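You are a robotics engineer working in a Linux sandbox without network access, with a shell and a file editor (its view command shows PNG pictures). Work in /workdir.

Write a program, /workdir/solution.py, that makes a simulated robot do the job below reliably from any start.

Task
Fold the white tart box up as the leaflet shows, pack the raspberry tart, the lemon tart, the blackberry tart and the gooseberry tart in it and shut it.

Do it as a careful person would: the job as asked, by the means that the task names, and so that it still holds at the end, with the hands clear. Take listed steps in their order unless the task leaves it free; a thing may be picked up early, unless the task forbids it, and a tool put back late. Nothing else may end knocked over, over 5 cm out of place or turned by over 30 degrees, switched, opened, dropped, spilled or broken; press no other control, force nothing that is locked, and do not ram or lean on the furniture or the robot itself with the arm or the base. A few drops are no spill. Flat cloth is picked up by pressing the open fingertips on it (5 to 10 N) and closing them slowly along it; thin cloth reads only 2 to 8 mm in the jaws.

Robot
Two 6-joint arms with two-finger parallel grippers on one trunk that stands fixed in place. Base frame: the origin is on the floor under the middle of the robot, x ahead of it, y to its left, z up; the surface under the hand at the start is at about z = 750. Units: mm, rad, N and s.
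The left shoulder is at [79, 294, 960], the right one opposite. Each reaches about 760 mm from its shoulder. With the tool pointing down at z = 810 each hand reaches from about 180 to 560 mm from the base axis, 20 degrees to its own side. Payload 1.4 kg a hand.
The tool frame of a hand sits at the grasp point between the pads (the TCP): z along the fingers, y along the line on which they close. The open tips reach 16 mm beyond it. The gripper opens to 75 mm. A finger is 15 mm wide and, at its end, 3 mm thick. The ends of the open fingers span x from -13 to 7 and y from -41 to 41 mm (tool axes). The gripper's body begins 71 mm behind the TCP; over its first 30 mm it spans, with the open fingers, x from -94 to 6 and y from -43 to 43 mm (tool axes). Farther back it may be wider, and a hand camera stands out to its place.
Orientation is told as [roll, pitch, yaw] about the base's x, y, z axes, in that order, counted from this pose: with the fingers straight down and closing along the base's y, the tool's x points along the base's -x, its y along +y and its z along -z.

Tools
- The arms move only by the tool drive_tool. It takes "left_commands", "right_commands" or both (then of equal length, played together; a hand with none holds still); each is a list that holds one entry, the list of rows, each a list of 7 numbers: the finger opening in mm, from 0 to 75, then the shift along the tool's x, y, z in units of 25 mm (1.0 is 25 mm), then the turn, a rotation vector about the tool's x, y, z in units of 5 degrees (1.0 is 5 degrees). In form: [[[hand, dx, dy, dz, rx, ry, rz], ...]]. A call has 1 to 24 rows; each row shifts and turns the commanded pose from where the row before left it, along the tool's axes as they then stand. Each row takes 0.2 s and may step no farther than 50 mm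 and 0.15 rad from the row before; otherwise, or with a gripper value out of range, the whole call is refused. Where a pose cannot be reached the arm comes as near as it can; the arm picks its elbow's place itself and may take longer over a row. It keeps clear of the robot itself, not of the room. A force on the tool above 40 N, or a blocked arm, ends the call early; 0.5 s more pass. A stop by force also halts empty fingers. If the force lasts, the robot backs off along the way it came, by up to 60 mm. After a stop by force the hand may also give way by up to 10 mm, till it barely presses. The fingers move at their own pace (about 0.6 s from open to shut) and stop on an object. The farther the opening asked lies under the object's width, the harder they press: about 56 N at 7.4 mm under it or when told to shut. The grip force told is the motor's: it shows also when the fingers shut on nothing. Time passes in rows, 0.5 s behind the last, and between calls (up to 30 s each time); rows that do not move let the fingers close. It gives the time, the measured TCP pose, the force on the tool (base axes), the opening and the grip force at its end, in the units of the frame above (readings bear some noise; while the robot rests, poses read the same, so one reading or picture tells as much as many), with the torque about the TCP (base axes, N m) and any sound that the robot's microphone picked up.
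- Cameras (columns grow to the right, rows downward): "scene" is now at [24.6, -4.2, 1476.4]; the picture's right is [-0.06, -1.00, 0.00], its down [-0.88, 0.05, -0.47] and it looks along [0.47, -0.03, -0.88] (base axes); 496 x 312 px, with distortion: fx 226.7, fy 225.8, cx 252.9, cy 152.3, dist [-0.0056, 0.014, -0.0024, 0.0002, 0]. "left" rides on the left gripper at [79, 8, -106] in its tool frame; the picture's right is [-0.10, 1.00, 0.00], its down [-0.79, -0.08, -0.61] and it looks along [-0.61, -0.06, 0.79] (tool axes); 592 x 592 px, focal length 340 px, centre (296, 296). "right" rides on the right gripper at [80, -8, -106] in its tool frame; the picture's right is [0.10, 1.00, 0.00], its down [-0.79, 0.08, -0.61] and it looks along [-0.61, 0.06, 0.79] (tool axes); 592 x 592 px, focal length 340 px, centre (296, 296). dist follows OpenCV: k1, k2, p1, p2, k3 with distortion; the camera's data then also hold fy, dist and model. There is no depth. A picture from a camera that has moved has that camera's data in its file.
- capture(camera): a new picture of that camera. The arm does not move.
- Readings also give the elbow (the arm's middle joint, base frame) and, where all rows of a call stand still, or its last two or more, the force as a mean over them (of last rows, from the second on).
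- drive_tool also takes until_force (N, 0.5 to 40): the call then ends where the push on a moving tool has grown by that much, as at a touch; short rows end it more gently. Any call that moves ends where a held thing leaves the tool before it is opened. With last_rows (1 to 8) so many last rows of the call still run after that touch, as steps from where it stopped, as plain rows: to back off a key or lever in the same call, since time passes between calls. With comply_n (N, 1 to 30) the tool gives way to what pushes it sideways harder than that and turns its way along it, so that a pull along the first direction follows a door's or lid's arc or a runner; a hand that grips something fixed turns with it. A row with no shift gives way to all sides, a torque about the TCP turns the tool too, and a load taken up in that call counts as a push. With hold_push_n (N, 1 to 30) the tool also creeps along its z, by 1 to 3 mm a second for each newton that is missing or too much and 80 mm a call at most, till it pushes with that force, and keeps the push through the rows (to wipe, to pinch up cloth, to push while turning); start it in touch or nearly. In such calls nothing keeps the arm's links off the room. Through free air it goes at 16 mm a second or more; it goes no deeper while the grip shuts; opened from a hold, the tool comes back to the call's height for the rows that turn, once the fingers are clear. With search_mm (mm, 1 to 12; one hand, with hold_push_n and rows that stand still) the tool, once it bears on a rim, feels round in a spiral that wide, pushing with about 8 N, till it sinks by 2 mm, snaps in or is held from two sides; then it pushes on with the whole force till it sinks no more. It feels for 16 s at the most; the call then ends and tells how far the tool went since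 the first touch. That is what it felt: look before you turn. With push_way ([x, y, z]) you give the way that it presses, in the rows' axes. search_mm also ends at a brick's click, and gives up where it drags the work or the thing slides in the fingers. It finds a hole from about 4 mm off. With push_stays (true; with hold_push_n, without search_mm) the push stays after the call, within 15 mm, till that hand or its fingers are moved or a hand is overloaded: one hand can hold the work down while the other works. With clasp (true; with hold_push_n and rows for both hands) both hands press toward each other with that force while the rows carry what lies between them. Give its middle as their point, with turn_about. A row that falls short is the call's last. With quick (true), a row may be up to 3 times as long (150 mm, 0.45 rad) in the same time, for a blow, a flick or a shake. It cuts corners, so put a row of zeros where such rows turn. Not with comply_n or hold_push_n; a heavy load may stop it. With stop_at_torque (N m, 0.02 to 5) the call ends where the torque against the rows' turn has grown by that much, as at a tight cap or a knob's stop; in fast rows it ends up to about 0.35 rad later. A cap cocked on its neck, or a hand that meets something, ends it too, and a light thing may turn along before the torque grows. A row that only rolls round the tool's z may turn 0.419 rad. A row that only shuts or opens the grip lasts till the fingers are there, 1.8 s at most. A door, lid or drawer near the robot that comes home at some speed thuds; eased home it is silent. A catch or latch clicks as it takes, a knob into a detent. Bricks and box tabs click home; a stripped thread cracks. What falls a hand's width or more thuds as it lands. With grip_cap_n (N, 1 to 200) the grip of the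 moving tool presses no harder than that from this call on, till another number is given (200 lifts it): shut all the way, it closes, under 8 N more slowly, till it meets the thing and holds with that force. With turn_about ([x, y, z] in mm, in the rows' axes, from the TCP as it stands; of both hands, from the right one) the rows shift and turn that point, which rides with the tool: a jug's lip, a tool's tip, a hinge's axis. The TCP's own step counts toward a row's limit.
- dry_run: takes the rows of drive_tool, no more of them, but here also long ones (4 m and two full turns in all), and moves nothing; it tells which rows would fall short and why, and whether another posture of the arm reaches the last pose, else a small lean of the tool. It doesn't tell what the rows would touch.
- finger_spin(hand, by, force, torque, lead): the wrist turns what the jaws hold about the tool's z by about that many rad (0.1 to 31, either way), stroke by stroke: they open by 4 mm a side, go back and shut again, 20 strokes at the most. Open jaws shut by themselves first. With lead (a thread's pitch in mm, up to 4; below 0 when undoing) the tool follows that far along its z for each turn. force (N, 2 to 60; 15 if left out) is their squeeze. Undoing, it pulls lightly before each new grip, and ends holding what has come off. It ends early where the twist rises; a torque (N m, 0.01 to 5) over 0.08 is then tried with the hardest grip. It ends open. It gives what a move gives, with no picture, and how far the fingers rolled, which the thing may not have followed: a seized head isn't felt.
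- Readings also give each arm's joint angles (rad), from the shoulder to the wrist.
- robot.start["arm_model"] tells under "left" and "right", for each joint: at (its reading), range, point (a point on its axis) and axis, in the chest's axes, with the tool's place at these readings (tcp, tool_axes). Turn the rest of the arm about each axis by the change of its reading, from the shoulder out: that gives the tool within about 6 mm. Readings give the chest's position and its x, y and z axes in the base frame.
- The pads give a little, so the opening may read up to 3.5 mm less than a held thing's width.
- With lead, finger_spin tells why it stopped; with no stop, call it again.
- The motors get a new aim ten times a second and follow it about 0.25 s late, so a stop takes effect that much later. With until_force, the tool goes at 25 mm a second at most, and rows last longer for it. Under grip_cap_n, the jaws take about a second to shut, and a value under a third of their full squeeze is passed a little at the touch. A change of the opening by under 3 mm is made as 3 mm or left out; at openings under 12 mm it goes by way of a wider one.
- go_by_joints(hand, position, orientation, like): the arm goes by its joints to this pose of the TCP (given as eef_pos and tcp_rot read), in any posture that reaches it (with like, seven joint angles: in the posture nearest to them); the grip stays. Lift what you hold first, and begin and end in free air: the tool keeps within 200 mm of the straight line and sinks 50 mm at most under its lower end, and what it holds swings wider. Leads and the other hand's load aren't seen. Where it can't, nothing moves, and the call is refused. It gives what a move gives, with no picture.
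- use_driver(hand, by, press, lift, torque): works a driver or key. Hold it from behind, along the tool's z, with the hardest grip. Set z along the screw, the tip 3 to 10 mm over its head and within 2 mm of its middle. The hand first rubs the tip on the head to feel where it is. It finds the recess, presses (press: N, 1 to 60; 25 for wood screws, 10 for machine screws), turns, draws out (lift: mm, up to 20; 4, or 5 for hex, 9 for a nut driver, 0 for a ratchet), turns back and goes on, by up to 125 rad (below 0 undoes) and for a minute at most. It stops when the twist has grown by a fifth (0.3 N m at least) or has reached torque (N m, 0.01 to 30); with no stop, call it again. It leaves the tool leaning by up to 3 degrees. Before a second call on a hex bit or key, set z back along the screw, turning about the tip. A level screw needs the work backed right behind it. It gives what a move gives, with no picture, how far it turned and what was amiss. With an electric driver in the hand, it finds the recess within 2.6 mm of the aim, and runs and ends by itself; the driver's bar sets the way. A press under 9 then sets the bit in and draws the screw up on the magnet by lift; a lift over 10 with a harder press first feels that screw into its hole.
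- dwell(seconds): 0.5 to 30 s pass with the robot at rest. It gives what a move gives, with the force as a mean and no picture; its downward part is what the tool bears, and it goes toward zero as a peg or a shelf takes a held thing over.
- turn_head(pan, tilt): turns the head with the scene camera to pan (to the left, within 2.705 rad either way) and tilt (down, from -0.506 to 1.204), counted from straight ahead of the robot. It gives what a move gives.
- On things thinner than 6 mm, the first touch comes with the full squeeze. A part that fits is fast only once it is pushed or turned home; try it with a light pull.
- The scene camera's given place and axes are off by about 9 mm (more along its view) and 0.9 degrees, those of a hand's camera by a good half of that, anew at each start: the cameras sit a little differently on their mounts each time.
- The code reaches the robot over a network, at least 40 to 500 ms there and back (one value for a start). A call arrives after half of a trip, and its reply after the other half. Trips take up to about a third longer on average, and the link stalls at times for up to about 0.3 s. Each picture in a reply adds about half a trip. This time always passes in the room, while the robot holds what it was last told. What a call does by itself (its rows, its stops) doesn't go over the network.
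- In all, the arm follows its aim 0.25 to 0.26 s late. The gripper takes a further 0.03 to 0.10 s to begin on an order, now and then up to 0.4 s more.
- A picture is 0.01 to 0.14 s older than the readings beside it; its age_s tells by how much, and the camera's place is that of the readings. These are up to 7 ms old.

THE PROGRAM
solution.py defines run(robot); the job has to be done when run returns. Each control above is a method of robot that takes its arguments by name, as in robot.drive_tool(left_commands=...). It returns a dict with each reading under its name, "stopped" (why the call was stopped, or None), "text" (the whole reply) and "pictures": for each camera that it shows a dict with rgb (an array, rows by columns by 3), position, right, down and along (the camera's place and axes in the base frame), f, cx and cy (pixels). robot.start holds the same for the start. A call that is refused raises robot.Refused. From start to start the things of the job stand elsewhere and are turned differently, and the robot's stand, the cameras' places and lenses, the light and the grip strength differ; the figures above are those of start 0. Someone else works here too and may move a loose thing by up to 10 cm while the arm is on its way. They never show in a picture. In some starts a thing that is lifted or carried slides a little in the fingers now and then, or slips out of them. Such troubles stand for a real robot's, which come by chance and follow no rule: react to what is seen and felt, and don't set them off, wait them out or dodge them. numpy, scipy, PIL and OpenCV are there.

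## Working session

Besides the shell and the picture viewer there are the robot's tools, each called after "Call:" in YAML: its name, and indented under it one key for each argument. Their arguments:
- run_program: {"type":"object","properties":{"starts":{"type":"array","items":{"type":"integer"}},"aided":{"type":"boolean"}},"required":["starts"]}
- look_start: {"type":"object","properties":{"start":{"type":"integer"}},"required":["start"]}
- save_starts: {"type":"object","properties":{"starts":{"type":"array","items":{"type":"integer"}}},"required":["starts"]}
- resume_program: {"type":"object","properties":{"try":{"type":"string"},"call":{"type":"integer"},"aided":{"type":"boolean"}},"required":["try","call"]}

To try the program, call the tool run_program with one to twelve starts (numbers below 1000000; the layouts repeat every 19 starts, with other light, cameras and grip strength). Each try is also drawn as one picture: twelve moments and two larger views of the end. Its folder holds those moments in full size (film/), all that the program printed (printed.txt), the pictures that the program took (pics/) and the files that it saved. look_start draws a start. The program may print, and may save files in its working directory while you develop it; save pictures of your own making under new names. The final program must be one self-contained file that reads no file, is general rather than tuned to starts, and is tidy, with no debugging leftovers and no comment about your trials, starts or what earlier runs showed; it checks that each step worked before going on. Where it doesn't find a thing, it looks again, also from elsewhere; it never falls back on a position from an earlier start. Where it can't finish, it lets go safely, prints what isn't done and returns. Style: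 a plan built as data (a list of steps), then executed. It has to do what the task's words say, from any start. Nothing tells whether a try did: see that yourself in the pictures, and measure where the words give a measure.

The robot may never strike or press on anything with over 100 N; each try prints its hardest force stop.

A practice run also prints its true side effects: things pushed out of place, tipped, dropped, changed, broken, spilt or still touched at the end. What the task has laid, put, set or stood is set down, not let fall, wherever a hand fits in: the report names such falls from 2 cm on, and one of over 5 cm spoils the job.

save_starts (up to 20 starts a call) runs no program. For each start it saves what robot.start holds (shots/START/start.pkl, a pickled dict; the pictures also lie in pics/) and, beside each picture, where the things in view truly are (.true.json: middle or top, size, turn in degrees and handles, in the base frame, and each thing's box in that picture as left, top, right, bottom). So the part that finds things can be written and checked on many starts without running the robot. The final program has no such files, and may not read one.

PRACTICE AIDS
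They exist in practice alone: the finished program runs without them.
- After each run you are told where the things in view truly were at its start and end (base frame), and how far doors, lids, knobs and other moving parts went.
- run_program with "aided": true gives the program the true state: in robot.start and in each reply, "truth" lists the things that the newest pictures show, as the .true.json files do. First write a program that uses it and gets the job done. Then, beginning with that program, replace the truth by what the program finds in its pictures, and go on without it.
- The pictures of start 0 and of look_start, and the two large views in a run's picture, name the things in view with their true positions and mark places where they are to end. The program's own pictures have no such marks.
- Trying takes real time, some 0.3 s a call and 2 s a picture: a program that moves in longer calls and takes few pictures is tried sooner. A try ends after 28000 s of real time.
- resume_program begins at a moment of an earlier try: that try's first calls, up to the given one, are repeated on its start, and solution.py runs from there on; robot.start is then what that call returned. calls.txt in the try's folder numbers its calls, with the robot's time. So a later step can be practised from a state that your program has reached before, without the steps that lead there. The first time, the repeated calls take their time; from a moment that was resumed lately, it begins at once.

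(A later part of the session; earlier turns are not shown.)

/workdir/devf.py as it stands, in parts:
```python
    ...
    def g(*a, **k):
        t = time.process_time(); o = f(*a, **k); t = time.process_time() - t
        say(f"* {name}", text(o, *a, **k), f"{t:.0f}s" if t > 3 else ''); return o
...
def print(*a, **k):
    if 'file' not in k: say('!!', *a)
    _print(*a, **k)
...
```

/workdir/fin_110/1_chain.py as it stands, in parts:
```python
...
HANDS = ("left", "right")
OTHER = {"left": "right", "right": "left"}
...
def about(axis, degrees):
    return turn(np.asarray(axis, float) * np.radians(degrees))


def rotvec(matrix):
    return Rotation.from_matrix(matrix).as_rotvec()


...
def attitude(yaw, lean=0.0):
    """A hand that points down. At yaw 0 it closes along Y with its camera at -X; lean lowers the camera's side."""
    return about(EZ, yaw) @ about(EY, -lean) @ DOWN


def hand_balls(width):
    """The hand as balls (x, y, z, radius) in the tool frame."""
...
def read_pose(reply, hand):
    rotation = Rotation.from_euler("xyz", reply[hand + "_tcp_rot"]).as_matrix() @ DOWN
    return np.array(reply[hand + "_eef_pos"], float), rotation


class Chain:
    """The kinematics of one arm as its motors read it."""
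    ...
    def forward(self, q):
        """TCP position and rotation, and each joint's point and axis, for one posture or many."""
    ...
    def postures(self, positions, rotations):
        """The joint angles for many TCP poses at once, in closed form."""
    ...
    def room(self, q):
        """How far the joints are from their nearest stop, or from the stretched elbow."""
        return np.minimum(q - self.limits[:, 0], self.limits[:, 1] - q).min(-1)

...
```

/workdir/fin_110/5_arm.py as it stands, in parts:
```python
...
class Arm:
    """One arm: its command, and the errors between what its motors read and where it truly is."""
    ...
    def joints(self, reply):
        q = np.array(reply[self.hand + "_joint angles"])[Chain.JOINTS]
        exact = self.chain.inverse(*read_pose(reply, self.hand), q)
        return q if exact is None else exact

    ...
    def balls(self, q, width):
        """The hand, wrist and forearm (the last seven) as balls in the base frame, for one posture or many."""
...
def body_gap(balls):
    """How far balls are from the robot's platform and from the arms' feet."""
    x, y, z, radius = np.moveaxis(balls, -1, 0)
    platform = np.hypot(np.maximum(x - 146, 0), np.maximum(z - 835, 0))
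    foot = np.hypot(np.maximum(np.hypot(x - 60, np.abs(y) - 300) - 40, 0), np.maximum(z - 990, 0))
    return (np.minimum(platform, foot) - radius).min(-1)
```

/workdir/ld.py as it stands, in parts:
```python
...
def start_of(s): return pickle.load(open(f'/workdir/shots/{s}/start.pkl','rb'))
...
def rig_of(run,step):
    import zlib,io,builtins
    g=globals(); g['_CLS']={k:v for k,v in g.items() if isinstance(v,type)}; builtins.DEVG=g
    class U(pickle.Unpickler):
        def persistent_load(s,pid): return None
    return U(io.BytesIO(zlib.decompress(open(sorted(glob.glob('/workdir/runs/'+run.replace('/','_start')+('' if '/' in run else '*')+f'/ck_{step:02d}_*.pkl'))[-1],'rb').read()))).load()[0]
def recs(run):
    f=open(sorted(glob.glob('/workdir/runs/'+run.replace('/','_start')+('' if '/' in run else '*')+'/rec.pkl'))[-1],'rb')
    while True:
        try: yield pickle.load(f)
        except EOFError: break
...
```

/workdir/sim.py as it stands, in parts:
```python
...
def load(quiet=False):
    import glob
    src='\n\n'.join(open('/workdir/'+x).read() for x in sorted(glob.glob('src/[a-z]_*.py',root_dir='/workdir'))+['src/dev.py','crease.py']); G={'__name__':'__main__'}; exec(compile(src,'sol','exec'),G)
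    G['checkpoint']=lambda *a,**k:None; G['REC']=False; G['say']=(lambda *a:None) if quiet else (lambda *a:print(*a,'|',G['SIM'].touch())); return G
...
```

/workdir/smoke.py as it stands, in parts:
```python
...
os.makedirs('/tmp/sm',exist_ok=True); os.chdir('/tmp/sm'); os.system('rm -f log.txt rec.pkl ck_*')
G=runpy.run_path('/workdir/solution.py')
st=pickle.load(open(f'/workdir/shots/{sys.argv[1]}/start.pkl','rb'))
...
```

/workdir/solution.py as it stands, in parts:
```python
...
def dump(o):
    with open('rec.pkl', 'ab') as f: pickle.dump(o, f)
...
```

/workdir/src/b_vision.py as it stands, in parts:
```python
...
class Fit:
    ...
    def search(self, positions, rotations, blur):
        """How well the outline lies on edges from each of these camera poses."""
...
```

```bash
cd /workdir; ./N 111/1 150 162 | ./C | cut -c1-330; grep -n "out of reach" runs/111_start1/log.txt | head -5 | cut -c1-500
```

```text
= #150 hand r25 share0.92 len500 moved[0,0,0] err[17,12,2] cam[0,0,-1]
#151 r g[-89,0,28] e[1,-2,1] w56 G0 F[1,0,3] B[432,-176,-45] FBe-17 FFe-16 NBe-15 NFe-15
#152 r g[-87,0,28] e[1,0,-1] w2 G57 F[-1,0,-1] B[433,-176,-45]
#153 r g[-61,-119,28] e[0,-3,0] w2 G57 F[2,3,-1] B[384,-198,14]
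#154 r g[-88,0,28] e[-5,-3,0] w2 G57 F[2,-1,0] B[382,-200,14]
#155 r g[-91,0,83] e[2,-2,1] w40 G0 F[0,-1,-2] B[384,-199,14]
#156 r g[-51,0,162] e[1,-3,0] w75 G0 F[-5,1,-1]
= #157 hand r45 share0.96 len1320 moved[-4,-3,0] err[17,11,2] cam[0,0,-1]
* choose right comfort27 cost0 far front ear al8 lean90 f-1.0
* beside left comfort12 cost2 at[-55,174,4] gap37
#158 r g[-224,-156,180] e[1,-1,1] w75 G0 F[3,-1,1]
#159 l g[-55,174,44] e[0,4,-2] w0 G40 F[0,1,2]
#160 l g[-55,174,20] e[-1,4,-2] w0 G39 F[0,0,3]
!#161 left hand out of reach, approached as far as the arm can: row 4 (row 4: the arm would meet the robot's body; short by 10.0 mm and 0.03
#162 l g[-55,178,4] e[0,0,0] w0 G39 F[0,2,4] B[385,-201,14]
!! turn the four ears in: the left arm is in the robot's own way
166:!#161  left hand out of reach, approached as far as the arm can: row 4 (row 4: the arm would meet the robot's body; short by 10.0 mm and 0.035 rad)
181:!#172  left hand out of reach, approached as far as the arm can: row 4 (row 4: the arm would meet the robot's body; short by 16.0 mm and 0.052 rad)
196:!#183  left hand out of reach, approached as far as the arm can: row 5 (row 5: the arm would meet the robot's body; short by 10.0 mm and 0.035 rad)
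```

```bash
cd /workdir; cat ld.py | head -60; grep -n "^==\|^!\|^\* best_place\|^\* beside" runs/111_start1/log.txt | cut -c1-170; grep -n "^==\|^!\|^\* best_place\|^\* beside" runs/111_start2/log.txt | cut -c1-170
```

```text
import glob,pickle,json,time,sys
for f in sorted(glob.glob('/workdir/fin/[0-9]*.py')): exec(compile(open(f).read(),f,'exec'))
np.set_printoptions(linewidth=200,suppress=True,precision=1)
def start_of(s): return pickle.load(open(f'/workdir/shots/{s}/start.pkl','rb'))
def truth_of(s): return {t['name']:t for cam in ('right','left','scene') for t in json.load(open(f'/workdir/shots/{s}/pics/000_{cam}.true.json'))['things']}
def mont(t,n,f='/workdir/v/a.png'):
    t=t+[t[0]*0]*(-len(t)%n); cv2.imwrite(f,np.vstack([np.hstack(t[i:i+n]) for i in range(0,len(t),n)]))
def rig_of(run,step):
    import zlib,io,builtins
    g=globals(); g['_CLS']={k:v for k,v in g.items() if isinstance(v,type)}; builtins.DEVG=g
    class U(pickle.Unpickler):
        def persistent_load(s,pid): return None
    return U(io.BytesIO(zlib.decompress(open(sorted(glob.glob('/workdir/runs/'+run.replace('/','_start')+('' if '/' in run else '*')+f'/ck_{step:02d}_*.pkl'))[-1],'rb').read()))).load()[0]
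def recs(run):
    f=open(sorted(glob.glob('/workdir/runs/'+run.replace('/','_start')+('' if '/' in run else '*')+'/rec.pkl'))[-1],'rb')
    while True:
        try: yield pickle.load(f)
        except EOFError: break
def view_of(o):
    rgb=cv2.imdecode(o['png'],1); e,a=o['pose']
    v=View(dict(f=o['focal'],cx=o['centre'][0],cy=o['centre'][1],rgb=rgb,position=e,right=a[:,0],down=a[:,1],along=a[:,2]))
    un=lambda b:np.unpackbits(b)[:rgb.shape[0]*rgb.shape[1]].reshape(rgb.shape[:2])>0
    v.hidden=un(o['hidden']); v.backed=un(o['backed']); v.back=lambda f:None; v.grade(None,o['usual']); del v.back
    return v
1:== 0 find the blank and the tarts #0 t0 B[386,-235,28] 
6:== 1 learn the arms' errors #4 t7 B[386,-235,28] 
27:== 2 stand one side up #35 t61 B[386,-235,28] 
68:* best_place [379,-241,34]->[379,-241,34] hint(385, -230, -10) worth[20] space28 
84:== 3 stand the other side up #90 t217 B[370,-251,33] FBe-17 FFe-16 FS88
85:* best_place [384,-237,36]->[384,-237,36] hint(385, -225, -10) worth[20] space14 
102:* best_place [389,-238,36]->[389,-238,36] hint(385, -225, -10) worth[20] space14 
113:* best_place [394,-234,35]->[435,-190,-36] hint(360, -215, -20) worth[19] space19 
117:!! stand the other side up: the box is not where it should be
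124:* best_place [394,-234,35]->[450,-165,-44] hint(360, -215, -20) worth[19] space11 
149:== 4 turn the four ears in #148 t370 B[432,-176,-45] FBe-17 FFe-16 FS88 NBe-15 NFe-15 NS88
150:* best_place [449,-164,-43]->[405,-185,16] hint(390, -260, 0) worth[20,17,20,20,20] space27 
162:* beside left comfort12 cost2 z[35,-35,-87] x[-71,-71,0] at[-55,174,4] gap37 
166:!#161  left hand out of reach, approached as far as the arm can: row 4 (row 4: the arm would meet the robot's body; short by 10.0 mm and 0.035 rad)
168:!! turn the four ears in: the left arm is in the robot's own way
175:* best_place [396,-185,17]->[396,-185,17] hint(390, -260, 0) worth[20,16,20,20,20] space22 
177:* beside left comfort9 cost2 z[35,-35,-87] x[-71,-71,0] at[-55,174,4] gap37 
181:!#172  left hand out of reach, approached as far as the arm can: row 4 (row 4: the arm would meet the robot's body; short by 16.0 mm and 0.052 rad)
183:!! turn the four ears in: the left arm is in the robot's own way
190:* best_place [393,-183,17]->[393,-183,17] hint(390, -260, 0) worth[20,13,20,19,20] space27 
192:* beside left comfort24 cost0 z[53,-53,-67] x[-71,-71,0] at[0,174,4] gap32 
196:!#183  left hand out of reach, approached as far as the arm can: row 5 (row 5: the arm would meet the robot's body; short by 10.0 mm and 0.035 rad)
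198:!! turn the four ears in: the left arm is in the robot's own way
199:!! CRASH 
200:== end #184 t462 B[377,-195,15] FBe-17 FFe-16 FS88 NBe-15 NFe-15 NS87
1:== 0 find the blank and the tarts #0 t0 B[430,-143,-18] 
6:== 1 learn the arms' errors #4 t9 B[430,-143,-18] 
27:== 2 stand one side up #34 t63 B[430,-143,-18] 
69:* best_place [464,-144,-16]->[390,-165,-20] hint(360, -215, -20) worth[18] space30 
83:== 3 stand the other side up #87 t221 B[372,-168,-20] NBe-16 NFe-15 NS88
84:* best_place [388,-167,-19]->[388,-167,-19] hint(385, -225, -10) worth[20] space34 
100:* best_place [383,-165,-18]->[383,-165,-18] hint(385, -225, -10) worth[20] space29 
116:* best_place [372,-163,-20]->[372,-163,-20] hint(385, -225, -10) worth[20] space14 
127:* best_place [359,-160,-18]->[359,-160,-18] hint(385, -230, -10) worth[20] space8 
142:== 4 turn the four ears in #140 t369 B[354,-159,-19] FBe-19 FFe-18 FS89 NBe-15 NFe-15 NS88
143:* best_place [364,-162,-18]->[330,-285,0] hint(390, -260, 0) worth[18,17,20,20,20] space35 
155:* beside left comfort9 cost0 z[64,-37,-67] x[-50,-87,0] at[0,174,4] gap32 
159:!#154  left hand out of reach, approached as far as the arm can: row 5 (row 5: the arm would meet the robot's body; short by 17.0 mm and 0.07 rad)
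161:!! turn the four ears in: the left arm is in the robot's own way
163:!#157  left hand out of reach, approached as far as the arm can: row 2 (row 2: the arm would meet the robot's body; short by 6.0 mm and 0.0 rad)
169:* best_place [321,-280,1]->[321,-280,1] hint(390, -260, 0) worth[17,16,15,11,20] space25 
171:* beside left comfort5 cost0 z[37,-64,-67] x[-87,-50,0] at[0,174,4] gap31 
175:!#167  left hand out of reach, approached as far as the arm can: row 4 (row 4: the arm would meet the robot's body; short by 13.0 mm and 0.052 rad)
177:!! turn the four ears in: the left arm is in the robot's own way
179:!#170  left hand out of reach, approached as far as the arm can: row 1 (row 1: the arm would meet the robot's body; short by 7.0 mm and 0.0 rad)
185:* best_place [323,-279,2]->[323,-279,2] hint(390, -260, 0) worth[18,13,17,10,20] space25 
187:* beside left comfort5 cost0 z[37,-64,-67] x[-87,-50,0] at[0,174,4] gap31 
191:!#179  left hand out of reach, approached as far as the arm can: row 4 (row 4: the arm would meet the robot's body; short by 11.0 mm and 0.035 rad)
193:!! turn the four ears in: the left arm is in the robot's own way
195:!#182  left hand out of reach, approached as far as the arm can: row 2 (row 2: the arm would meet the robot's body; short by 10.0 mm and 0.0 rad)
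201:* best_place [319,-275,2]->[330,-285,0] hint(390, -260, 0) worth[18,13,20,18,20] space35 
203:* beside left comfort1 cost0 z[37,-64,-67] x[-87,-50,0] at[0,174,4] gap31 
206:!#190  left hand out of reach, approached as far as the arm can: row 1 (row 1: the arm would meet the robot's body; short by 3.0 mm and 0.0 rad)
208:!#192  left hand out of reach, approached as far as the arm can: row 1 (row 1: the arm would meet the robot's body; short by 6.0 mm and 0.0 rad)
210:!! turn the four ears in: the left arm is in the robot's own way
211:!! CRASH 
212:== end #193 t489 B[307,-274,1] FBe-19 FFe-18 FS89 NBe-15 NFe-15 NS88
```

```bash
cd /workdir; grep -h "robot's body" -r runs/*/log.txt | wc -l; grep -l "robot's body" -r runs/*/log.txt; grep -l "meet the other arm" -r runs/*/log.txt | wc -l; cat fin/4_room.py
```

```text
29
runs/014_start0/log.txt
runs/023_start14/log.txt
runs/026_start14/log.txt
runs/035_start14/log.txt
runs/092_start14/log.txt
runs/093_start14/log.txt
runs/111_start1/log.txt
runs/111_start2/log.txt
3
def plan_grid(centre, reach, step, height):
    """A square of level points; the first index goes along x."""
    span = spread_of(reach, step)
    x, y = np.meshgrid(centre[0] + span, centre[1] + span, indexing="ij")
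    return np.dstack([x, y, np.full(x.shape, float(height))])


def opened(mask, size):
    return cv2.morphologyEx(mask.astype(np.uint8), cv2.MORPH_OPEN, np.ones((size, size), np.uint8)) > 0


def best_run(votes, inside):
    """The ends of that stretch round an index whose votes sum highest."""
    total = np.r_[0, np.cumsum(votes)]
    return total[:inside].argmin(), inside + total[inside:].argmax()


class Room:
    """A map of the table top and of what stands on it besides the box."""

    STEP = 5.0
    GROUND = plan_grid((400, -100), 750, STEP, TABLE)

    def __init__(self, view, box, shape):
        pixels, seen = view.project(self.GROUND), view.shows(self.GROUND, border=8)
        card = view.at(cv2.dilate(view.silhouette(box, shape).astype(np.uint8), np.ones((7, 7), np.uint8)), pixels) > 0
        green, blue = np.moveaxis(view.at(view.tint, pixels) - view.wood, -1, 0)
        contrast = view.white - view.wood
        plain = (np.abs(green - blue * contrast[0] / contrast[1]) < 0.1) & (blue > -0.45) & ~view.at(view.dark, pixels)
        wood = opened(seen & plain & (cv2.medianBlur(blue, 5) < 0.42 * contrast[1]), 4)
        votes = np.select([~seen | card, wood, plain], [0.05, 1.0, -0.25], -1.0)
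        row, column = self.cells(box.origin)
        right, left = best_run(votes[row - 20:row + 60].sum(0), column)
        front = best_run(votes[:, right:left].sum(1), row)[0]
        table = np.zeros(wood.shape, bool)
        table[front:, right:left] = True
        self.depth = (distance_transform_edt(table) - distance_transform_edt(~table)) * self.STEP
        self.things = opened(seen & ~wood & ~card & (self.depth > 15), 6)
        self.bare, self.obstacles = table & ~self.things & (self.GROUND[..., 0] < 800), []

    def sort_things(self, sheet, tarts):
        """Takes what lies about the baking sheet and the tarts as low and all else as tall; gives the sheet's middle."""
        def about_it(middle, reach):
            return self.things & (np.linalg.norm(self.GROUND[..., :2] - middle[:2], axis=-1) < reach)

        for _ in range(4):
            low = about_it(sheet, 150)
            sheet = self.GROUND[low].mean(0) if low.any() else sheet
        low = np.any([low] + [about_it(tart, 140) for tart in tarts if np.linalg.norm(tart - sheet) > 100], 0)
        self.obstacles = [(distance_transform_edt(~part) * self.STEP, TABLE + height)
                          for part, height in ((low, 25), (self.things & ~low, 280)) if part.any()]
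        return sheet

    def cells(self, points):
        cells = (points[..., :2] - self.GROUND[0, 0, :2]) / self.STEP + 0.5
        return tuple(np.moveaxis(np.clip(cells, 0, len(self.GROUND) - 1).astype(int), -1, 0))

    def is_wood(self, points):
        return self.bare[self.cells(points)]

    def gap(self, balls):
        """How far balls are from the things on the table."""
        gaps, cells = np.full(balls.shape[:-1], 200.0), self.cells(balls)
        for chart, top in self.obstacles:
            gaps = np.minimum(gaps, np.hypot(chart[cells], np.maximum(balls[..., 2] - top, 0)) - balls[..., 3])
        return gaps.min(-1)


TART_RADIUS, RIM = 26.5, 21.5
# Each filling's green and blue against red, counted from the white card's, and how far the light may change them.
FILLINGS = {"raspberry": ((-0.9, -1.0), (0.17, 0.15)), "lemon": ((-0.16, -0.8), (0.055, 0.3)),
            "blackberry": ((-0.45, -0.28), (0.14, 0.16)), "gooseberry": ((0.06, -0.85), (0.055, 0.25))}
Disc = namedtuple("Disc", "contrast middle tint")


def find_discs(view, centre, reach, height):
    """Round coloured spots of a tart's size at this height, on something grey or white or on the bare table."""
    step = 2.0 if reach < 150 else 3.0
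    points = plan_grid(centre, reach + 40, step, height)
    columns, rows = np.moveaxis(view.project(points).astype(np.float32), -1, 0)
    tint = np.maximum(cv2.remap(view.tint, columns, rows, cv2.INTER_LINEAR) - view.white, -1.1)
    seen, radius = view.shows(points) * 1.0, np.linalg.norm(plan_grid((0, 0), 40, step, 0), axis=-1)

    def mean(image, inner, outer):
        ring = (inner <= radius) & (radius <= outer)
        return cv2.filter2D(image, -1, ring / ring.sum(), borderType=cv2.BORDER_REPLICATE)

    def seen_mean(image, inner, outer):
        return mean(image * seen, inner, outer) / np.maximum(mean(seen, inner, outer), 0.3)

    filling = np.dstack([seen_mean(tint[..., k], 0, 15) for k in (0, 1)])
    wood, colour = view.wood - view.white, np.minimum(np.linalg.norm(tint, axis=-1), 0.7)
    strange = np.minimum(np.linalg.norm((tint - wood) * [2, 1], axis=-1), 0.5) * (colour > 0.25)
    on_grey, on_wood = (seen_mean(image, 0, 24) - seen_mean(image, 30, 38) for image in (colour, strange))
    contrast = np.maximum(on_grey, 0.7 * on_wood * (seen_mean(colour, 30, 38) > 0.8 * np.linalg.norm(wood)))
    contrast *= (mean(seen, 0, 24) > 0.85) & (np.linalg.norm(points[..., :2] - centre[:2], axis=-1) < reach)
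    discs = []
    while len(discs) < 16 and contrast.max() > 0.1:
        best = np.unravel_index(contrast.argmax(), contrast.shape)
        discs.append(Disc(contrast[best], points[best], filling[best]))
        contrast[np.linalg.norm(points - points[best], axis=-1) < 45] = 0
    return discs


def centred(view, middle):
    """The middle of a tart's top near this point, from the edges of its filling and rim, and how round they are."""
    points = plan_grid(middle, 54, 1.0, middle[2])
    columns, rows = np.moveaxis(view.project(points).astype(np.float32), -1, 0)
    image = cv2.GaussianBlur(np.log(cv2.remap(view.rgb, columns, rows, cv2.INTER_LINEAR) + np.float32(25)), (0, 0), 0.7)
    slopes = np.gradient(image, axis=0) + 1j * np.gradient(image, axis=1)
    edges = (slopes ** 2).sum(2) / ((np.abs(slopes) ** 2).sum(2) + 0.004) * view.shows(points)
    offsets = plan_grid((0, 0), 28, 1.0, 0) @ [1, 1j, 0]
    rings = np.exp(-2j * np.angle(offsets)) * np.interp(abs(offsets), (18.5, 20.7, 22.5, 24, 26, 28), (0, 1, 0, 0, 0.7, 0))
    roundness = (cv2.filter2D(edges.real, -1, rings.real) - cv2.filter2D(edges.imag, -1, rings.imag))[28:-28, 28:-28]
    best = np.unravel_index(roundness.argmax(), roundness.shape)
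    return points[28:-28, 28:-28][best], roundness[best] / abs(rings).sum()


def likeness(disc, name):
    """How much a spot looks like this tart; above zero it may be it."""
    tint, spread = FILLINGS[name]
    return min(disc.contrast, 0.35) - 0.05 * np.linalg.norm((disc.tint - tint) / spread)


def name_tarts(discs, last):
    """Shares the tarts' names out among the spots by their colour and by where they were last; gives their middles."""
    worths = np.zeros((len(FILLINGS), len(discs) + len(FILLINGS)))
    for (i, name), (k, disc) in product(enumerate(FILLINGS), enumerate(discs)):
        worths[i, k] = likeness(disc, name) - np.interp(np.linalg.norm((disc.middle - last[name])[:2]), (65, 130, 220), (0, 0.13, 0.35))
    return {name: discs[k].middle for name, k in zip(FILLINGS, linear_sum_assignment(-worths)[1]) if k < len(discs)}
```

```bash
cd /workdir; cat > t_body.py <<'E'
from ld import *
for run in ('111/1','111/2'):
    rig=rig_of(run,4); arm=rig.arms['left']
    for o in recs(run):
        if o['control']=='drive_tool' and "robot's body" in o['r']['text']:
            q=arm.joints(o['r']); p,R,pts,ax=arm.chain.forward(q)
            arm.errors=arm.errors*0
            b=arm.balls(q,0); g=[body_gap(b[i:i+1]) for i in range(len(b))]
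            i=int(np.argmin(g[:-7]))
            print(run,o['n'],q.round(2),'tcp',p.round(),'elbow',pts[2].round(),'wr',pts[3].round(),pts[4].round(),'gap',round(g[i]),i,b[i].round(),'fore',np.round(g[-9:]))
print(pts[:2])
E
python3 t_body.py
```

```text
111/1 161 [ 1.   0.5  2.4 -0.2  1.8  1.9] tcp [278. -40. 771.] elbow [ 139.  182. 1194.] wr [212.  74. 978.] [251.  16. 932.] gap 35 36 [190. -75. 869.  21.] fore [101. 105. 115. 145. 156. 151. 154. 167. 186.]
111/1 172 [ 1.   0.5  2.4 -0.2  1.8  2. ] tcp [272. -40. 771.] elbow [ 136.  182. 1195.] wr [206.  74. 978.] [244.  15. 932.] gap 30 36 [184. -76. 870.  21.] fore [ 96. 102. 113. 144. 154. 149. 153. 166. 186.]
111/1 183 [ 0.9  0.6  2.6 -0.8  1.8  1.8] tcp [315. -22. 767.] elbow [ 167.  163. 1175.] wr [198. 123. 927.] [248.  60. 905.] gap 36 36 [203. -46. 842.  21.] fore [ 82.  70.  64. 100. 127. 128. 140. 160. 186.]
111/2 154 [ 1.1  0.7  2.2 -0.6  2.   2. ] tcp [ 312. -100.  762.] elbow [ 151.  130. 1160.] wr [200.  38. 930.] [237. -32. 902.] gap 34 36 [ 201. -133.  836.   21.] fore [ 70.  66.  67.  99. 134. 170. 167. 173. 186.]
111/2 157 [ 1.1  0.7  2.3 -0.6  2.   2. ] tcp [ 315. -105.  787.] elbow [ 144.  138. 1168.] wr [194.  42. 940.] [231. -29. 917.] gap 39 36 [ 202. -135.  858.   21.] fore [ 76.  73.  74. 107. 142. 165. 164. 171. 186.]
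111/2 167 [ 0.9  0.7  2.3 -0.6  1.5  1.5] tcp [303. -94. 760.] elbow [ 182.  149. 1158.] wr [244.  73. 926.] [295.  10. 903.] gap 28 36 [194. -68. 840.  21.] fore [122. 105.  92. 115. 144. 168. 166. 172. 186.]
111/2 170 [ 0.9  0.7  2.3 -0.7  1.5  1.5] tcp [ 312. -109.  783.] elbow [ 181.  151. 1160.] wr [244.  72. 929.] [296.   8. 915.] gap 36 36 [200. -76. 854.  21.] fore [128. 109.  94. 117. 146. 168. 166. 172. 186.]
111/2 179 [ 0.9  0.7  2.3 -0.7  1.5  1.5] tcp [307. -93. 760.] elbow [ 182.  149. 1158.] wr [244.  73. 926.] [295.  10. 903.] gap 29 36 [196. -69. 837.  21.] fore [122. 105.  92. 115. 144. 168. 166. 172. 186.]
111/2 182 [ 0.9  0.7  2.3 -0.7  1.5  1.5] tcp [ 312. -102.  783.] elbow [ 179.  154. 1163.] wr [242.  77. 932.] [294.  13. 917.] gap 35 36 [199. -72. 853.  21.] fore [127. 109.  94. 118. 147. 164. 164. 171. 186.]
111/2 190 [ 0.9  0.6  2.3 -0.5  1.5  1.5] tcp [301. -86. 788.] elbow [ 165.  170. 1179.] wr [240.  78. 957.] [290.  15. 933.] gap 34 36 [191. -63. 866.  21.] fore [132. 120. 112. 137. 166. 160. 161. 170. 186.]
111/2 192 [ 0.9  0.6  2.3 -0.6  1.5  1.5] tcp [302. -86. 789.] elbow [ 165.  170. 1179.] wr [240.  78. 957.] [291.  16. 933.] gap 35 36 [192. -63. 867.  21.] fore [133. 120. 112. 137. 166. 160. 161. 170. 186.]
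[[ 60.1 300.1 919.2]
 [ 72.7 284.6 960.1]]
```

```bash
cd /workdir; cp solution.py /tmp/sol_111.py; cat fin/1_chain.py > solution.py; cat >> solution.py <<'E'

def run(robot):
    import pickle
    rng = np.random.default_rng(0); out = []
    for k in range(150):
        hand = HANDS[k % 2]; ch = Chain(robot.start, hand); s = 1 if hand == 'left' else -1
        p0, R0 = read_pose(robot.start, hand)
        for _ in range(200):
            R = attitude(rng.uniform(-180, 180), rng.uniform(-10, 30)); R = about(np.r_[rng.normal(size=2), 0] / 1.4, rng.uniform(0, 40)) @ R
            a = np.array([400, s * rng.uniform(-130, 260), rng.uniform(765, 880)]); b = a - [250, 0, 0]
            q = ch.postures(np.array([a, a - [150, 0, 0]]), np.array([R, R]))
            if ch.room(q).min() > 0.15 and np.linalg.norm(rotvec(R0.T @ R)) < 2.2: break
        else: continue
        if a[1] * s < 100 and hand == 'left': pass
        rows = [[0, *((a - p0) @ R0 / 25), *(rotvec(R0.T @ R) / np.radians(5))]] + [[0, *((b - a) @ R / 25 / 20), 0, 0, 0]] * 20
        if k < 2:
            o = OTHER[hand]
        try: r = robot.dry_run(**{hand + '_commands': [[list(map(float, x)) for x in rows]]})
        except robot.Refused as e: print(e); continue
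        out.append((hand, a, b, R, r['text']))
    pickle.dump(out, open('body.pkl', 'wb')); print(out[0][-1][:900])
E
python3 - <<'E'
s=open('/workdir/solution.py').read()
s=s.replace("""    for k in range(150):
        hand = HANDS[k % 2]; ch""","""    for k in range(160):
        hand = HANDS[k // 80]
        if k % 80 == 0:
            o = OTHER[hand]; robot.go_by_joints(hand=o, position=[230, 450 if o == 'left' else -450, 950], orientation=[0, 0, 0])
            st = robot.go_by_joints(hand=hand, position=[400, 100 if hand == 'left' else -100, 950], orientation=[0, 0, 0])
        ch""").replace("read_pose(robot.start, hand)","read_pose(st, hand)")
open('/workdir/solution.py','w').write(s)
E
python3 -c "import ast;ast.parse(open('/workdir/solution.py').read())"
```

```text
(no output)
```

Call:
run_program:
  starts: [0]
  aided: true

```text
start 0: the program ran to its end; ended at 15 s after 164 calls; force stops 0; side effects: none; picture: runs/112_start0/film.png
truly, at the start (base frame, mm): white tart box middle [444.0, -156.0, 751.0], turned 166.0 degrees; raspberry tart middle [341.0, 183.0, 763.0], turned -32.0 degrees; white tart box inside top [444.0, -158.0, 753.0], turned 166.0 degrees; lemon tart middle [415.0, 138.0, 763.0], turned -32.0 degrees; blackberry tart middle [386.0, 256.0, 763.0], turned -32.0 degrees; gooseberry tart middle [460.0, 211.0, 763.0], turned -32.0 degrees; white tart box right side middle [336.0, -129.0, 751.0], turned to 0.0 degrees (shut 90.0, open 0.0); small baking sheet middle [401.0, 197.0, 755.0], turned -32.0 degrees; white tart box right front ear middle [365.0, -16.0, 751.0], turned to -0.0 degrees (shut 90.0, open 0.0); white tart box right back ear middle [309.0, -242.0, 751.0], turned to 0.0 degrees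 (shut 90.0, open 0.0); white tart box front wall middle [472.0, -44.0, 751.0], turned to -0.0 degrees (shut 90.0, open 0.0); white tart box wall top middle [479.0, -17.0, 751.0], turned to -0.0 degrees (shut 90.0, open 0.0); white tart box inner wall middle [486.0, 10.0, 751.0], turned to 0.0 degrees (shut 90.0, open 0.0); white tart box back wall middle [416.0, -269.0, 751.0], turned to -0.0 degrees (shut 90.0, open 0.0); white tart box left side middle [552.0, -183.0, 751.0], turned to 0.0 degrees (shut 90.0, open 0.0); white tart box left front ear middle [580.0, -69.0, 751.0], turned to -0.0 degrees (shut 90.0, open 0.0)
truly, at the end (base frame, mm): white tart box middle [444.0, -156.0, 751.0], turned 166.0 degrees; raspberry tart middle [341.0, 183.0, 763.0], turned -32.0 degrees; white tart box inside top [444.0, -158.0, 753.0], turned 166.0 degrees; lemon tart middle [415.0, 138.0, 763.0], turned -32.0 degrees; blackberry tart middle [386.0, 256.0, 763.0], turned -32.0 degrees; gooseberry tart middle [460.0, 211.0, 763.0], turned -32.0 degrees; white tart box right side middle [336.0, -129.0, 751.0], turned to 0.0 degrees (shut 90.0, open 0.0); white tart box front wall middle [472.0, -44.0, 751.0], turned to -0.0 degrees (shut 90.0, open 0.0); white tart box right front ear middle [365.0, -16.0, 751.0], turned to -0.0 degrees (shut 90.0, open 0.0); white tart box wall top middle [479.0, -17.0, 751.0], turned to -0.0 degrees (shut 90.0, open 0.0); white tart box inner wall middle [486.0, 10.0, 751.0], turned to 0.0 degrees (shut 90.0, open 0.0); white tart box right back ear middle [309.0, -242.0, 751.0], turned to 0.0 degrees (shut 90.0, open 0.0); white tart box back wall middle [416.0, -269.0, 751.0], turned to -0.0 degrees (shut 90.0, open 0.0); white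 tart box left side middle [552.0, -183.0, 751.0], turned to 0.0 degrees (shut 90.0, open 0.0); white tart box left front ear middle [580.0, -69.0, 751.0], turned to -0.0 degrees (shut 90.0, open 0.0); white tart box left back ear middle [524.0, -296.0, 751.0], turned to 0.0 degrees (shut 90.0, open 0.0)
truly, parts that move: white tart box right side turns from 90 (shut) to 0 (open) degrees: 0 at the start, 0 to 0 on the way, 0 at the end; white tart box right front ear turns from 90 (shut) to 0 (open) degrees: -0 at the start, -0 to -0 on the way, -0 at the end; white tart box right back ear turns from 90 (shut) to 0 (open) degrees: 0 at the start, 0 to 0 on the way, 0 at the end; white tart box front wall turns from 90 (shut) to 0 (open) degrees: -0 at the start, -0 to -0 on the way, -0 at the end; white tart box wall top turns from 90 (shut) to 0 (open) degrees: -0 at the start, -0 to -0 on the way, -0 at the end; white tart box inner wall turns from 90 (shut) to 0 (open) degrees: 0 at the start, 0 to 0 on the way, 0 at the end; white tart box back wall turns from 90 (shut) to 0 (open) degrees: -0 at the start, -0 to -0 on the way, -0 at the end; white tart box left side turns from 90 (shut) to 0 (open) degrees: 0 at the start, 0 to 0 on the way, 0 at the end
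left hand would fall short: row 17, 18, 19, 20, 21 (row 17: the arm would meet the robot's body; short by 10.0 mm and 0.0 rad; no clear posture reaches the last pose from here)
```

```bash
cd /workdir; cat > t_body2.py <<'E'
from ld import *
D=pickle.load(open('runs/112_start0/body.pkl','rb')); st=start_of(0); rows=[]
for hand,a,b,R,text in D:
    m=re.search(r"\(row (\d+): the arm would meet the robot's body; short by ([\d.]+) mm and ([\d.]+)",text)
    if not m: continue
    k,sh=int(m[1]),float(m[2])
    if k<3: continue
    p=a+(b-a)*(k-1)/20+[min(sh,12.5),0,0]
    arm=Arm(st,hand); arm.errors*=0; q=arm.chain.postures(p,R); B=arm.balls(q,0)
    g=np.array([body_gap(B[i:i+1]) for i in range(len(B))]); i=g.argmin()
    rows.append((i,hand,B[i].round(),round(g[i]),sh,B))
rows.sort(key=lambda r:(r[0],r[2][2]))
for r in rows: print(r[0],r[1][0],r[2],r[3],r[4],end=' | ')
print(len(rows),len(D)); pickle.dump(rows,open('/tmp/rows.pkl','wb'))
import collections; print(collections.Counter(re.sub(r'[\d., ]+',' ',t[-1])[:90] for t in D))
E
python3 t_body2.py
```

```text
0 r [ 190. -242.  761.    4.] 40 9.0 | 0 r [190.  34. 791.   4.] 40 5.0 | 0 l [178. 144. 805.   4.] 28 5.0 | 0 l [201. 211. 809.   4.] 51 7.0 | 0 l [206. 124. 825.   4.] 56 12.0 | 0 r [ 208. -181.  840.    4.] 59 13.0 | 0 r [193.   1. 840.   4.] 43 5.0 | 0 r [ 206. -209.  844.    4.] 56 5.0 | 0 r [194.   1. 851.   4.] 47 11.0 | 0 l [182.  27. 853.   4.] 37 4.0 | 0 l [174. -72. 854.   4.] 30 8.0 | 0 l [188.  -3. 859.   4.] 45 9.0 | 0 r [180.  80. 863.   4.] 40 11.0 | 0 l [203.  86. 866.   4.] 60 15.0 | 0 r [195. 104. 866.   4.] 54 8.0 | 1 r [207.  -0. 795.   4.] 57 10.0 | 1 l [191. 173. 799.   4.] 41 6.0 | 1 r [207. -93. 800.   4.] 57 10.0 | 1 r [ 178. -108.  814.    4.] 28 5.0 | 1 r [ 193. -179.  821.    4.] 43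 7.0 | 1 l [187. -15. 831.   4.] 37 13.0 | 1 r [ 183. -198.  838.    4.] 33 9.0 | 1 l [200. 208. 839.   4.] 50 5.0 | 1 l [181. 216. 847.   4.] 33 7.0 | 1 l [196.  -4. 850.   4.] 48 9.0 | 1 l [180. 197. 853.   4.] 34 12.0 | 1 l [196.  96. 858.   4.] 51 5.0 | 1 r [ 177. -238.  860.    4.] 36 4.0 | 1 r [191. 105. 865.   4.] 50 12.0 | 2 r [ 217. -233.  844.    7.] 65 5.0 | 2 l [204.  94. 850.   7.] 53 3.0 | 2 r [ 186. -208.  854.    7.] 37 8.0 | 3 r [211. -77. 836.   7.] 58 13.0 | 3 l [195. 152. 840.   7.] 42 5.0 | 3 r [ 215. -257.  843.    7.] 63 4.0 | 3 r [189.  98. 850.   7.] 38 12.0 | 3 r [203. 123. 861.   7.] 56 6.0 | 4 r [210.  42. 836.   7.] 57 12.0 | 4 r [ 210. -142.  837.    7.] 57 12.0 | 4 r [193. -49. 848.   7.] 41 6.0 | 4 r [ 217. -140.  850.    7.] 66 10.0 | 4 r [182.  32. 851.   7.] 33 11.0 | 4 r [ 201. -173.  857.    7.] 52 5.0 | 4 l [189. -76. 866.   7.] 46 8.0 | 4 l [206.  41. 873.   7.] 64 4.0 | 5 l [208. 225. 851.   7.] 57 10.0 | 5 r [178.  24. 851.   7.] 28 9.0 | 6 r [ 215. -256.  854.    8.] 63 7.0 | 6 l [201. 174. 879.   8.] 63 11.0 | 8 r [ 210. -252.  844.    9.] 55 10.0 | 8 l [190. 196. 849.   9.] 37 12.0 | 8 r [205.  71. 853.   9.] 53 13.0 | 9 l [183. 212. 819.   9.] 28 6.0 | 9 l [186.  38. 846.   9.] 33 12.0 | 9 l [202.  44. 847.   9.] 48 8.0 | 9 r [175.  20. 851.   9.] 24 8.0 | 9 l [212. 152. 852.   9.] 59 3.0 | 9 r [184.  37. 857.   9.] 35 8.0 | 9 l [216. 149. 859.   9.] 65 13.0 | 15 r [178. -67. 841.  10.] 22 15.0 | 22 l [207. 235. 844.  17.] 45 9.0 | 22 l [207. -69. 845.  17.] 44 6.0 | 22 l [204. -14. 845.  17.] 41 9.0 | 22 r [ 208. -241.  850.   17.] 47 12.0 | 22 r [ 216. -214.  850.   17.] 54 6.0 | 22 l [207.  67. 857.  17.] 48 9.0 | 22 l [210. 179. 862.  17.] 53 11.0 | 22 r [ 206. -216.  878.   17.] 57 10.0 | 22 l [208.  87. 886.  17.] 63 11.0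 | 22 l [186. 132. 903.  17.] 62 8.0 | 24 r [ 208. -130.  842.   17.] 45 11.0 | 24 r [ 205. -108.  847.   17.] 43 8.0 | 24 r [ 209. -120.  847.   17.] 47 3.0 | 24 l [206. 202. 849.  17.] 45 10.0 | 24 r [ 210. -163.  849.   17.] 48 10.0 | 24 l [209. 142. 850.  17.] 47 5.0 | 24 r [205. -98. 857.  17.] 46 15.0 | 24 r [190.  81. 874.  17.] 42 3.0 | 24 r [ 210. -204.  883.   17.] 63 12.0 | 24 r [ 197. -190.  897.   17.] 63 6.0 | 28 l [204.   6. 854.  17.] 44 8.0 | 28 l [205. 144. 866.  17.] 50 6.0 | 28 l [202. -37. 879.  17.] 54 13.0 | 28 l [199. -72. 884.  17.] 56 9.0 | 30 r [198.  64. 833.  17.] 35 6.0 | 30 r [ 201. -139.  850.   17.] 40 6.0 | 30 r [200.  24. 854.  17.] 41 3.0 | 30 r [199. -45. 861.  17.] 42 11.0 | 30 r [198.  43. 883.  17.] 54 3.0 | 30 r [197.  55. 884.  17.] 54 7.0 | 30 r [189.  27. 891.  17.] 53 15.0 | 30 l [191. 334. 903.  17.] 64 13.0 | 36 r [ 196. -361.  757.   21.] 29 8.0 | 36 l [201. 111. 811.  21.] 34 9.0 | 36 l [191. -61. 817.  21.] 24 13.0 | 36 l [192.  -2. 824.  21.] 25 10.0 | 36 r [ 203. -175.  826.   21.] 36 7.0 | 36 l [194.  -7. 827.  21.] 27 5.0 | 36 l [193. -45. 831.  21.] 26 12.0 | 36 l [200.  81. 840.  21.] 34 11.0 | 36 l [197. 129. 842.  21.] 31 11.0 | 36 l [187. 276. 842.  21.] 21 5.0 | 36 l [183. -24. 843.  21.] 16 13.0 | 36 r [187. -81. 844.  21.] 21 14.0 | 36 r [ 218. -340.  845.   21.] 51 11.0 | 36 r [ 177. -177.  851.   21.] 14 14.0 | 36 l [183. 163. 852.  21.] 20 8.0 | 36 r [185.  -3. 859.  21.] 25 8.0 | 36 r [ 187. -143.  860.   21.] 27 3.0 | 36 r [178.  10. 860.  21.] 20 3.0 | 36 r [186.  78. 863.  21.] 28 7.0 | 36 l [125. 184. 865.  21.] 9 3.0 | 36 l [220. 114. 865.  21.] 59 5.0 | 36 l [143. 157. 866.  21.] 10 11.0 | 36 r [ 190. -324.  866.   21.] 32 6.0 | 36 l [181. 169. 867.  21.] 27 9.0 | 36 l [160.  76. 869.  21.] 16 14.0 |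 36 l [123. 199. 870.  21.] 14 11.0 | 36 l [186. 136. 871.  21.] 33 13.0 | 36 r [175. -62. 875.  21.] 28 9.0 | 36 l [141.  62. 877.  21.] 21 3.0 | 36 l [132.  95. 881.  21.] 25 5.0 | 36 r [135. -98. 885.  21.] 29 9.0 | 36 l [ 92. -41. 887.  21.] 31 10.0 | 36 l [ 87. 187. 888.  21.] 32 6.0 | 36 l [205.  98. 888.  21.] 58 14.0 | 36 l [ 52.  27. 890.  21.] 34 15.0 | 36 l [155.  49. 890.  21.] 34 5.0 | 36 l [118. 175. 891.  21.] 35 12.0 | 36 r [ 136. -232.  891.   21.] 35 10.0 | 36 l [  88. -123.  893.   21.] 37 9.0 | 36 r [126.  73. 894.  21.] 38 12.0 | 36 l [187.  91. 899.  21.] 55 10.0 | 36 r [ 98. -92. 899.  21.] 43 5.0 | 36 r [ 136. -104.  899.   21.] 43 4.0 | 36 r [ 150. -277.  899.   21.] 32 11.0 | 36 r [155. -33. 903.  21.] 48 12.0 | 36 r [ 155. -102.  903.   21.] 48 14.0 | 36 r [180. -84. 904.  21.] 56 11.0 | 36 r [ 163. -226.  904.   21.] 51 3.0 | 36 l [110.   5. 905.  21.] 49 7.0 | 36 r [161. -29. 908.  21.] 54 14.0 | 36 l [136. 252. 910.  21.] 29 7.0 | 36 l [126. 243. 911.  21.] 26 6.0 | 36 l [175.  37. 912.  21.] 61 10.0 | 36 l [ 45. 218. 916.  21.] 23 10.0 | 36 r [ 158. -155.  917.   21.] 62 8.0 | 36 r [ 115. -216.  925.   21.] 39 3.0 | 36 l [146. 300. 927.  21.] 25 7.0 | 36 l [150. 275. 928.  21.] 33 10.0 | 36 l [148. 258. 929.  21.] 37 7.0 | 36 r [ 152. -260.  934.   21.] 39 12.0 | 36 r [ 101. -213.  937.   21.] 35 3.0 | 36 r [ 144. -315.  937.   21.] 25 12.0 | 36 r [ 146. -275.  946.   21.] 29 15.0 | 36 l [112. 217. 950.  21.] 37 5.0 | 36 l [126. 255. 987.  21.] 19 16.0 | 37 l [202. -40. 868.  42.] 23 3.0 | 39 l [169. 162. 905.  42.] 32 10.0 | 159 160
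Counter({"right hand would fall short: row (row : the arm would meet the robot's body; short by mm a": 80, "left hand would fall short: row (row : the arm would meet the robot's body; short by mm an": 79, 'left hand would fall short: row (row : joint at its end ( is at the shoulder); short by mm': 1})
```

```bash
cd /workdir; cat > t_body3.py <<'E'
from ld import *
D=pickle.load(open('runs/112_start0/body.pkl','rb')); st=start_of(0); P=[];RR=[];PT=[];H=[]
for hand,a,b,R,text in D:
    m=re.search(r"\(row (\d+): the arm would meet the robot's body; short by ([\d.]+) mm and ([\d.]+)",text)
    if not m or int(m[1])<3: continue
    k,sh=int(m[1]),float(m[2]); p=a+(b-a)*(k-1)/20+[sh,0,0]
    P.append(p);RR.append(R);H.append((hand,k,sh,float(m[3].rstrip('.'))))
P=np.array(P);RR=np.array(RR)
print(D[0][-1][-300:]); print([h[1:] for h in H[:30]])
def gap(x,balls):
    B=P[:,None]+balls[:,:3]@RR.transpose(0,2,1); X,Y,Z=np.moveaxis(B,-1,0)
    pl=np.hypot(np.maximum(X-x[0],0),np.maximum(Z-x[1],0)); ft=np.hypot(np.maximum(np.hypot(X-60,np.abs(Y)-300)-x[2],0),np.maximum(Z-990,0))
    return np.minimum(pl,ft)-balls[:,3]
b=np.r_[hand_balls(0),[(-44,0,-168,48)]]
for x0 in (146,160,175):
  for z0 in (835,850,870):
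    g=gap([x0,z0,40],b).min(1); print(x0,z0,np.percentile(g,[0,10,50,90,100]).round(),g.std().round(1))
E
python3 t_body3.py; python3 - <<'E'
import pickle
s=pickle.load(open('/workdir/shots/0/start.pkl','rb')); print([k for k in s]); 
E
```

```text
left hand would fall short: row 17, 18, 19, 20, 21 (row 17: the arm would meet the robot's body; short by 10.0 mm and 0.0 rad; no clear posture reaches the last pose from here)
[(17, 10.0, 0.0), (15, 10.0, 0.0), (16, 13.0, 0.0), (16, 11.0, 0.0), (16, 3.0, 0.0), (9, 10.0, 0.0), (17, 5.0, 0.0), (9, 11.0, 0.0), (15, 3.0, 0.0), (20, 10.0, 0.0), (19, 7.0, 0.0), (6, 10.0, 0.0), (17, 5.0, 0.0), (17, 7.0, 0.0), (16, 3.0, 0.0), (17, 6.0, 0.0), (17, 8.0, 0.0), (16, 9.0, 0.0), (18, 5.0, 0.0), (18, 16.0, 0.0), (16, 6.0, 0.0), (16, 13.0, 0.0), (15, 11.0, 0.0), (8, 13.0, 0.0), (16, 7.0, 0.0), (18, 5.0, 0.0), (20, 15.0, 0.0), (15, 9.0, 0.0), (17, 10.0, 0.0), (17, 3.0, 0.0)]
146 835 [ 9. 24. 41. 59. 66.] 13.8
146 850 [-6. 17. 37. 54. 61.] 14.4
146 870 [-21.   2.  30.  46.  59.] 16.8
160 835 [ 3. 13. 31. 48. 56.] 12.9
160 850 [-9.  7. 27. 43. 47.] 13.1
160 870 [-21.  -1.  20.  33.  45.] 14.5
175 835 [-9. -0. 20. 37. 44.] 12.8
175 850 [-17.  -4.  15.  31.  37.] 13.0
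175 870 [-34. -10.   9.  23.  37.] 13.2
['stopped', 'text', 't', 'left_eef_pos', 'left_tcp_rot', 'left_contact_force', 'left_ft_torque', 'left_width', 'left_gripper_force', 'left_joint angles', 'left_elbow', 'right_eef_pos', 'right_tcp_rot', 'right_contact_force', 'right_ft_torque', 'right_width', 'right_gripper_force', 'right_joint angles', 'right_elbow', 'chest position', 'chest axes', 'head pan, tilt', 'pictures', 'arm_model']
```

```bash
cd /workdir; cat >> t_body3.py <<'E'
print('fit')
# free fit: a handful of balls
def model(x):
    return gap(x[:3],np.c_[x[3:].reshape(-1,4)])
from scipy.optimize import least_squares
best=None; rng=np.random.default_rng(0)
for t in range(25):
    b0=np.array([(0,0,0,20),(-60,-20,-50,40),(-60,20,-50,40),(79,0,-112,40),(-44,0,-160,60),(0,-30,-40,20),(0,30,-40,20)],float)+rng.normal(size=(7,4))*8
    x0=np.r_[150,835,40,b0.ravel()]
    r=least_squares(lambda x:np.r_[model(x).min(1),0.02*(x-x0)],x0,loss='soft_l1',f_scale=2,max_nfev=100)
    if best is None or r.cost<best.cost: best=r
x=best.x; print(x[:3],x[3:].reshape(-1,4)); g=model(x); print(np.percentile(g.min(1),[0,10,50,90,100]),np.bincount(g.argmin(1)))
E
python3 t_body3.py | sed -n '/fit/,$p'
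```

```text
fit
[141.8 838.2  42.6] [[  16.    48.7   15.3   18.9]
 [ -60.5  -19.4  -73.3   83.1]
 [ -87.6   30.2  -63.9   56.8]
 [  98.2    0.  -122.    32. ]
 [ -38.9   -6.2 -178.7   58.9]
 [  -6.7  -36.8  -13.1   49.3]
 [  -3.3   51.8  -41.2   41.9]]
[-8.4 -3.5 -0.1  5.7 15.7] [18 11  7 31  1 56 35]
```

```bash
cd /workdir; sed -i '/^print(.fit.)/,$d' t_body3.py; cat >> t_body3.py <<'E'
print('fit')
b=np.r_[hand_balls(75),[(-44,0,-168,48)]]
for x0,z0 in ((146,835),(150,840),(155,835),(146,845)):
    G=gap([x0,z0,40],b); g=G.min(1); print(x0,z0,np.percentile(g,[0,10,50,90,100]).round(),g.std().round(1))
G=gap([146,835,40],b); g=G.min(1); i=G.argmin(1)
for k in np.unique(i): print(k,b[k],np.sort(g[i==k]).round().astype(int))
E
python3 t_body3.py | sed -n '/fit/,$p'
```

```text
fit
146 835 [ 9. 22. 29. 34. 38.] 5.1
150 840 [ 4. 18. 25. 29. 37.] 5.4
155 835 [ 5. 14. 21. 27. 37.] 5.2
146 845 [-1. 20. 26. 32. 38.] 6.3
0 [  1.  -38.5  12.    4. ] [22 23 24 26 27 27 27 28 28 28 29 29 29 30 30 31 31 31 32 35]
1 [ 1.  38.5 12.   4. ] [23 25 25 25 25 26 27 27 28 29 29 29 30 30 30 31 33 33 34]
2 [ -3.  -39.5   0.    7. ] [26 27 31 31]
3 [-3.  39.5  0.   7. ] [19 23 27 28]
4 [ -1.  -41.5 -16.    7. ] [26 27 28 29 30 30 32 32 33 33 33 34]
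5 [ -1.   41.5 -16.    7. ] [23 25 31 32 33 33]
7 [-16.   41.5 -14.    8. ] [30]
8 [ -2.  -43.5 -34.    9. ] [28 31 32 32 35 35 36 36]
9 [ -2.   43.5 -34.    9. ] [22 26 28 32 32 32]
10 [-22.  -44.5 -32.   10. ] [30]
11 [-22.   44.5 -32.   10. ] [32]
14 [ -3.  -47.5 -54.   10. ] [27 29 30 30 33 33 38]
15 [ -3.   47.5 -54.   10. ] [23 26 26 27 29 29 30 31 31 31 31 31 33 33 35 37]
16 [-28.  -47.5 -54.   12. ] [25 30 34]
18 [-56.  -47.5 -54.   11. ] [32]
20 [-84.  -47.5 -60.   11. ] [28 33 34]
21 [-84.   47.5 -60.   11. ] [25 25 27 31 31 32 32]
36 [  79.    0. -112.   21.] [ 9 10 15 16 17 17 20 20 21 22 22 22 23 25 25 25 25 25 25 26 26 27 27 27 28 28 29 29 31 31 32 32 33 34 34 36 37 37]
37 [ -44.    0. -168.   48.] [11 16]
```

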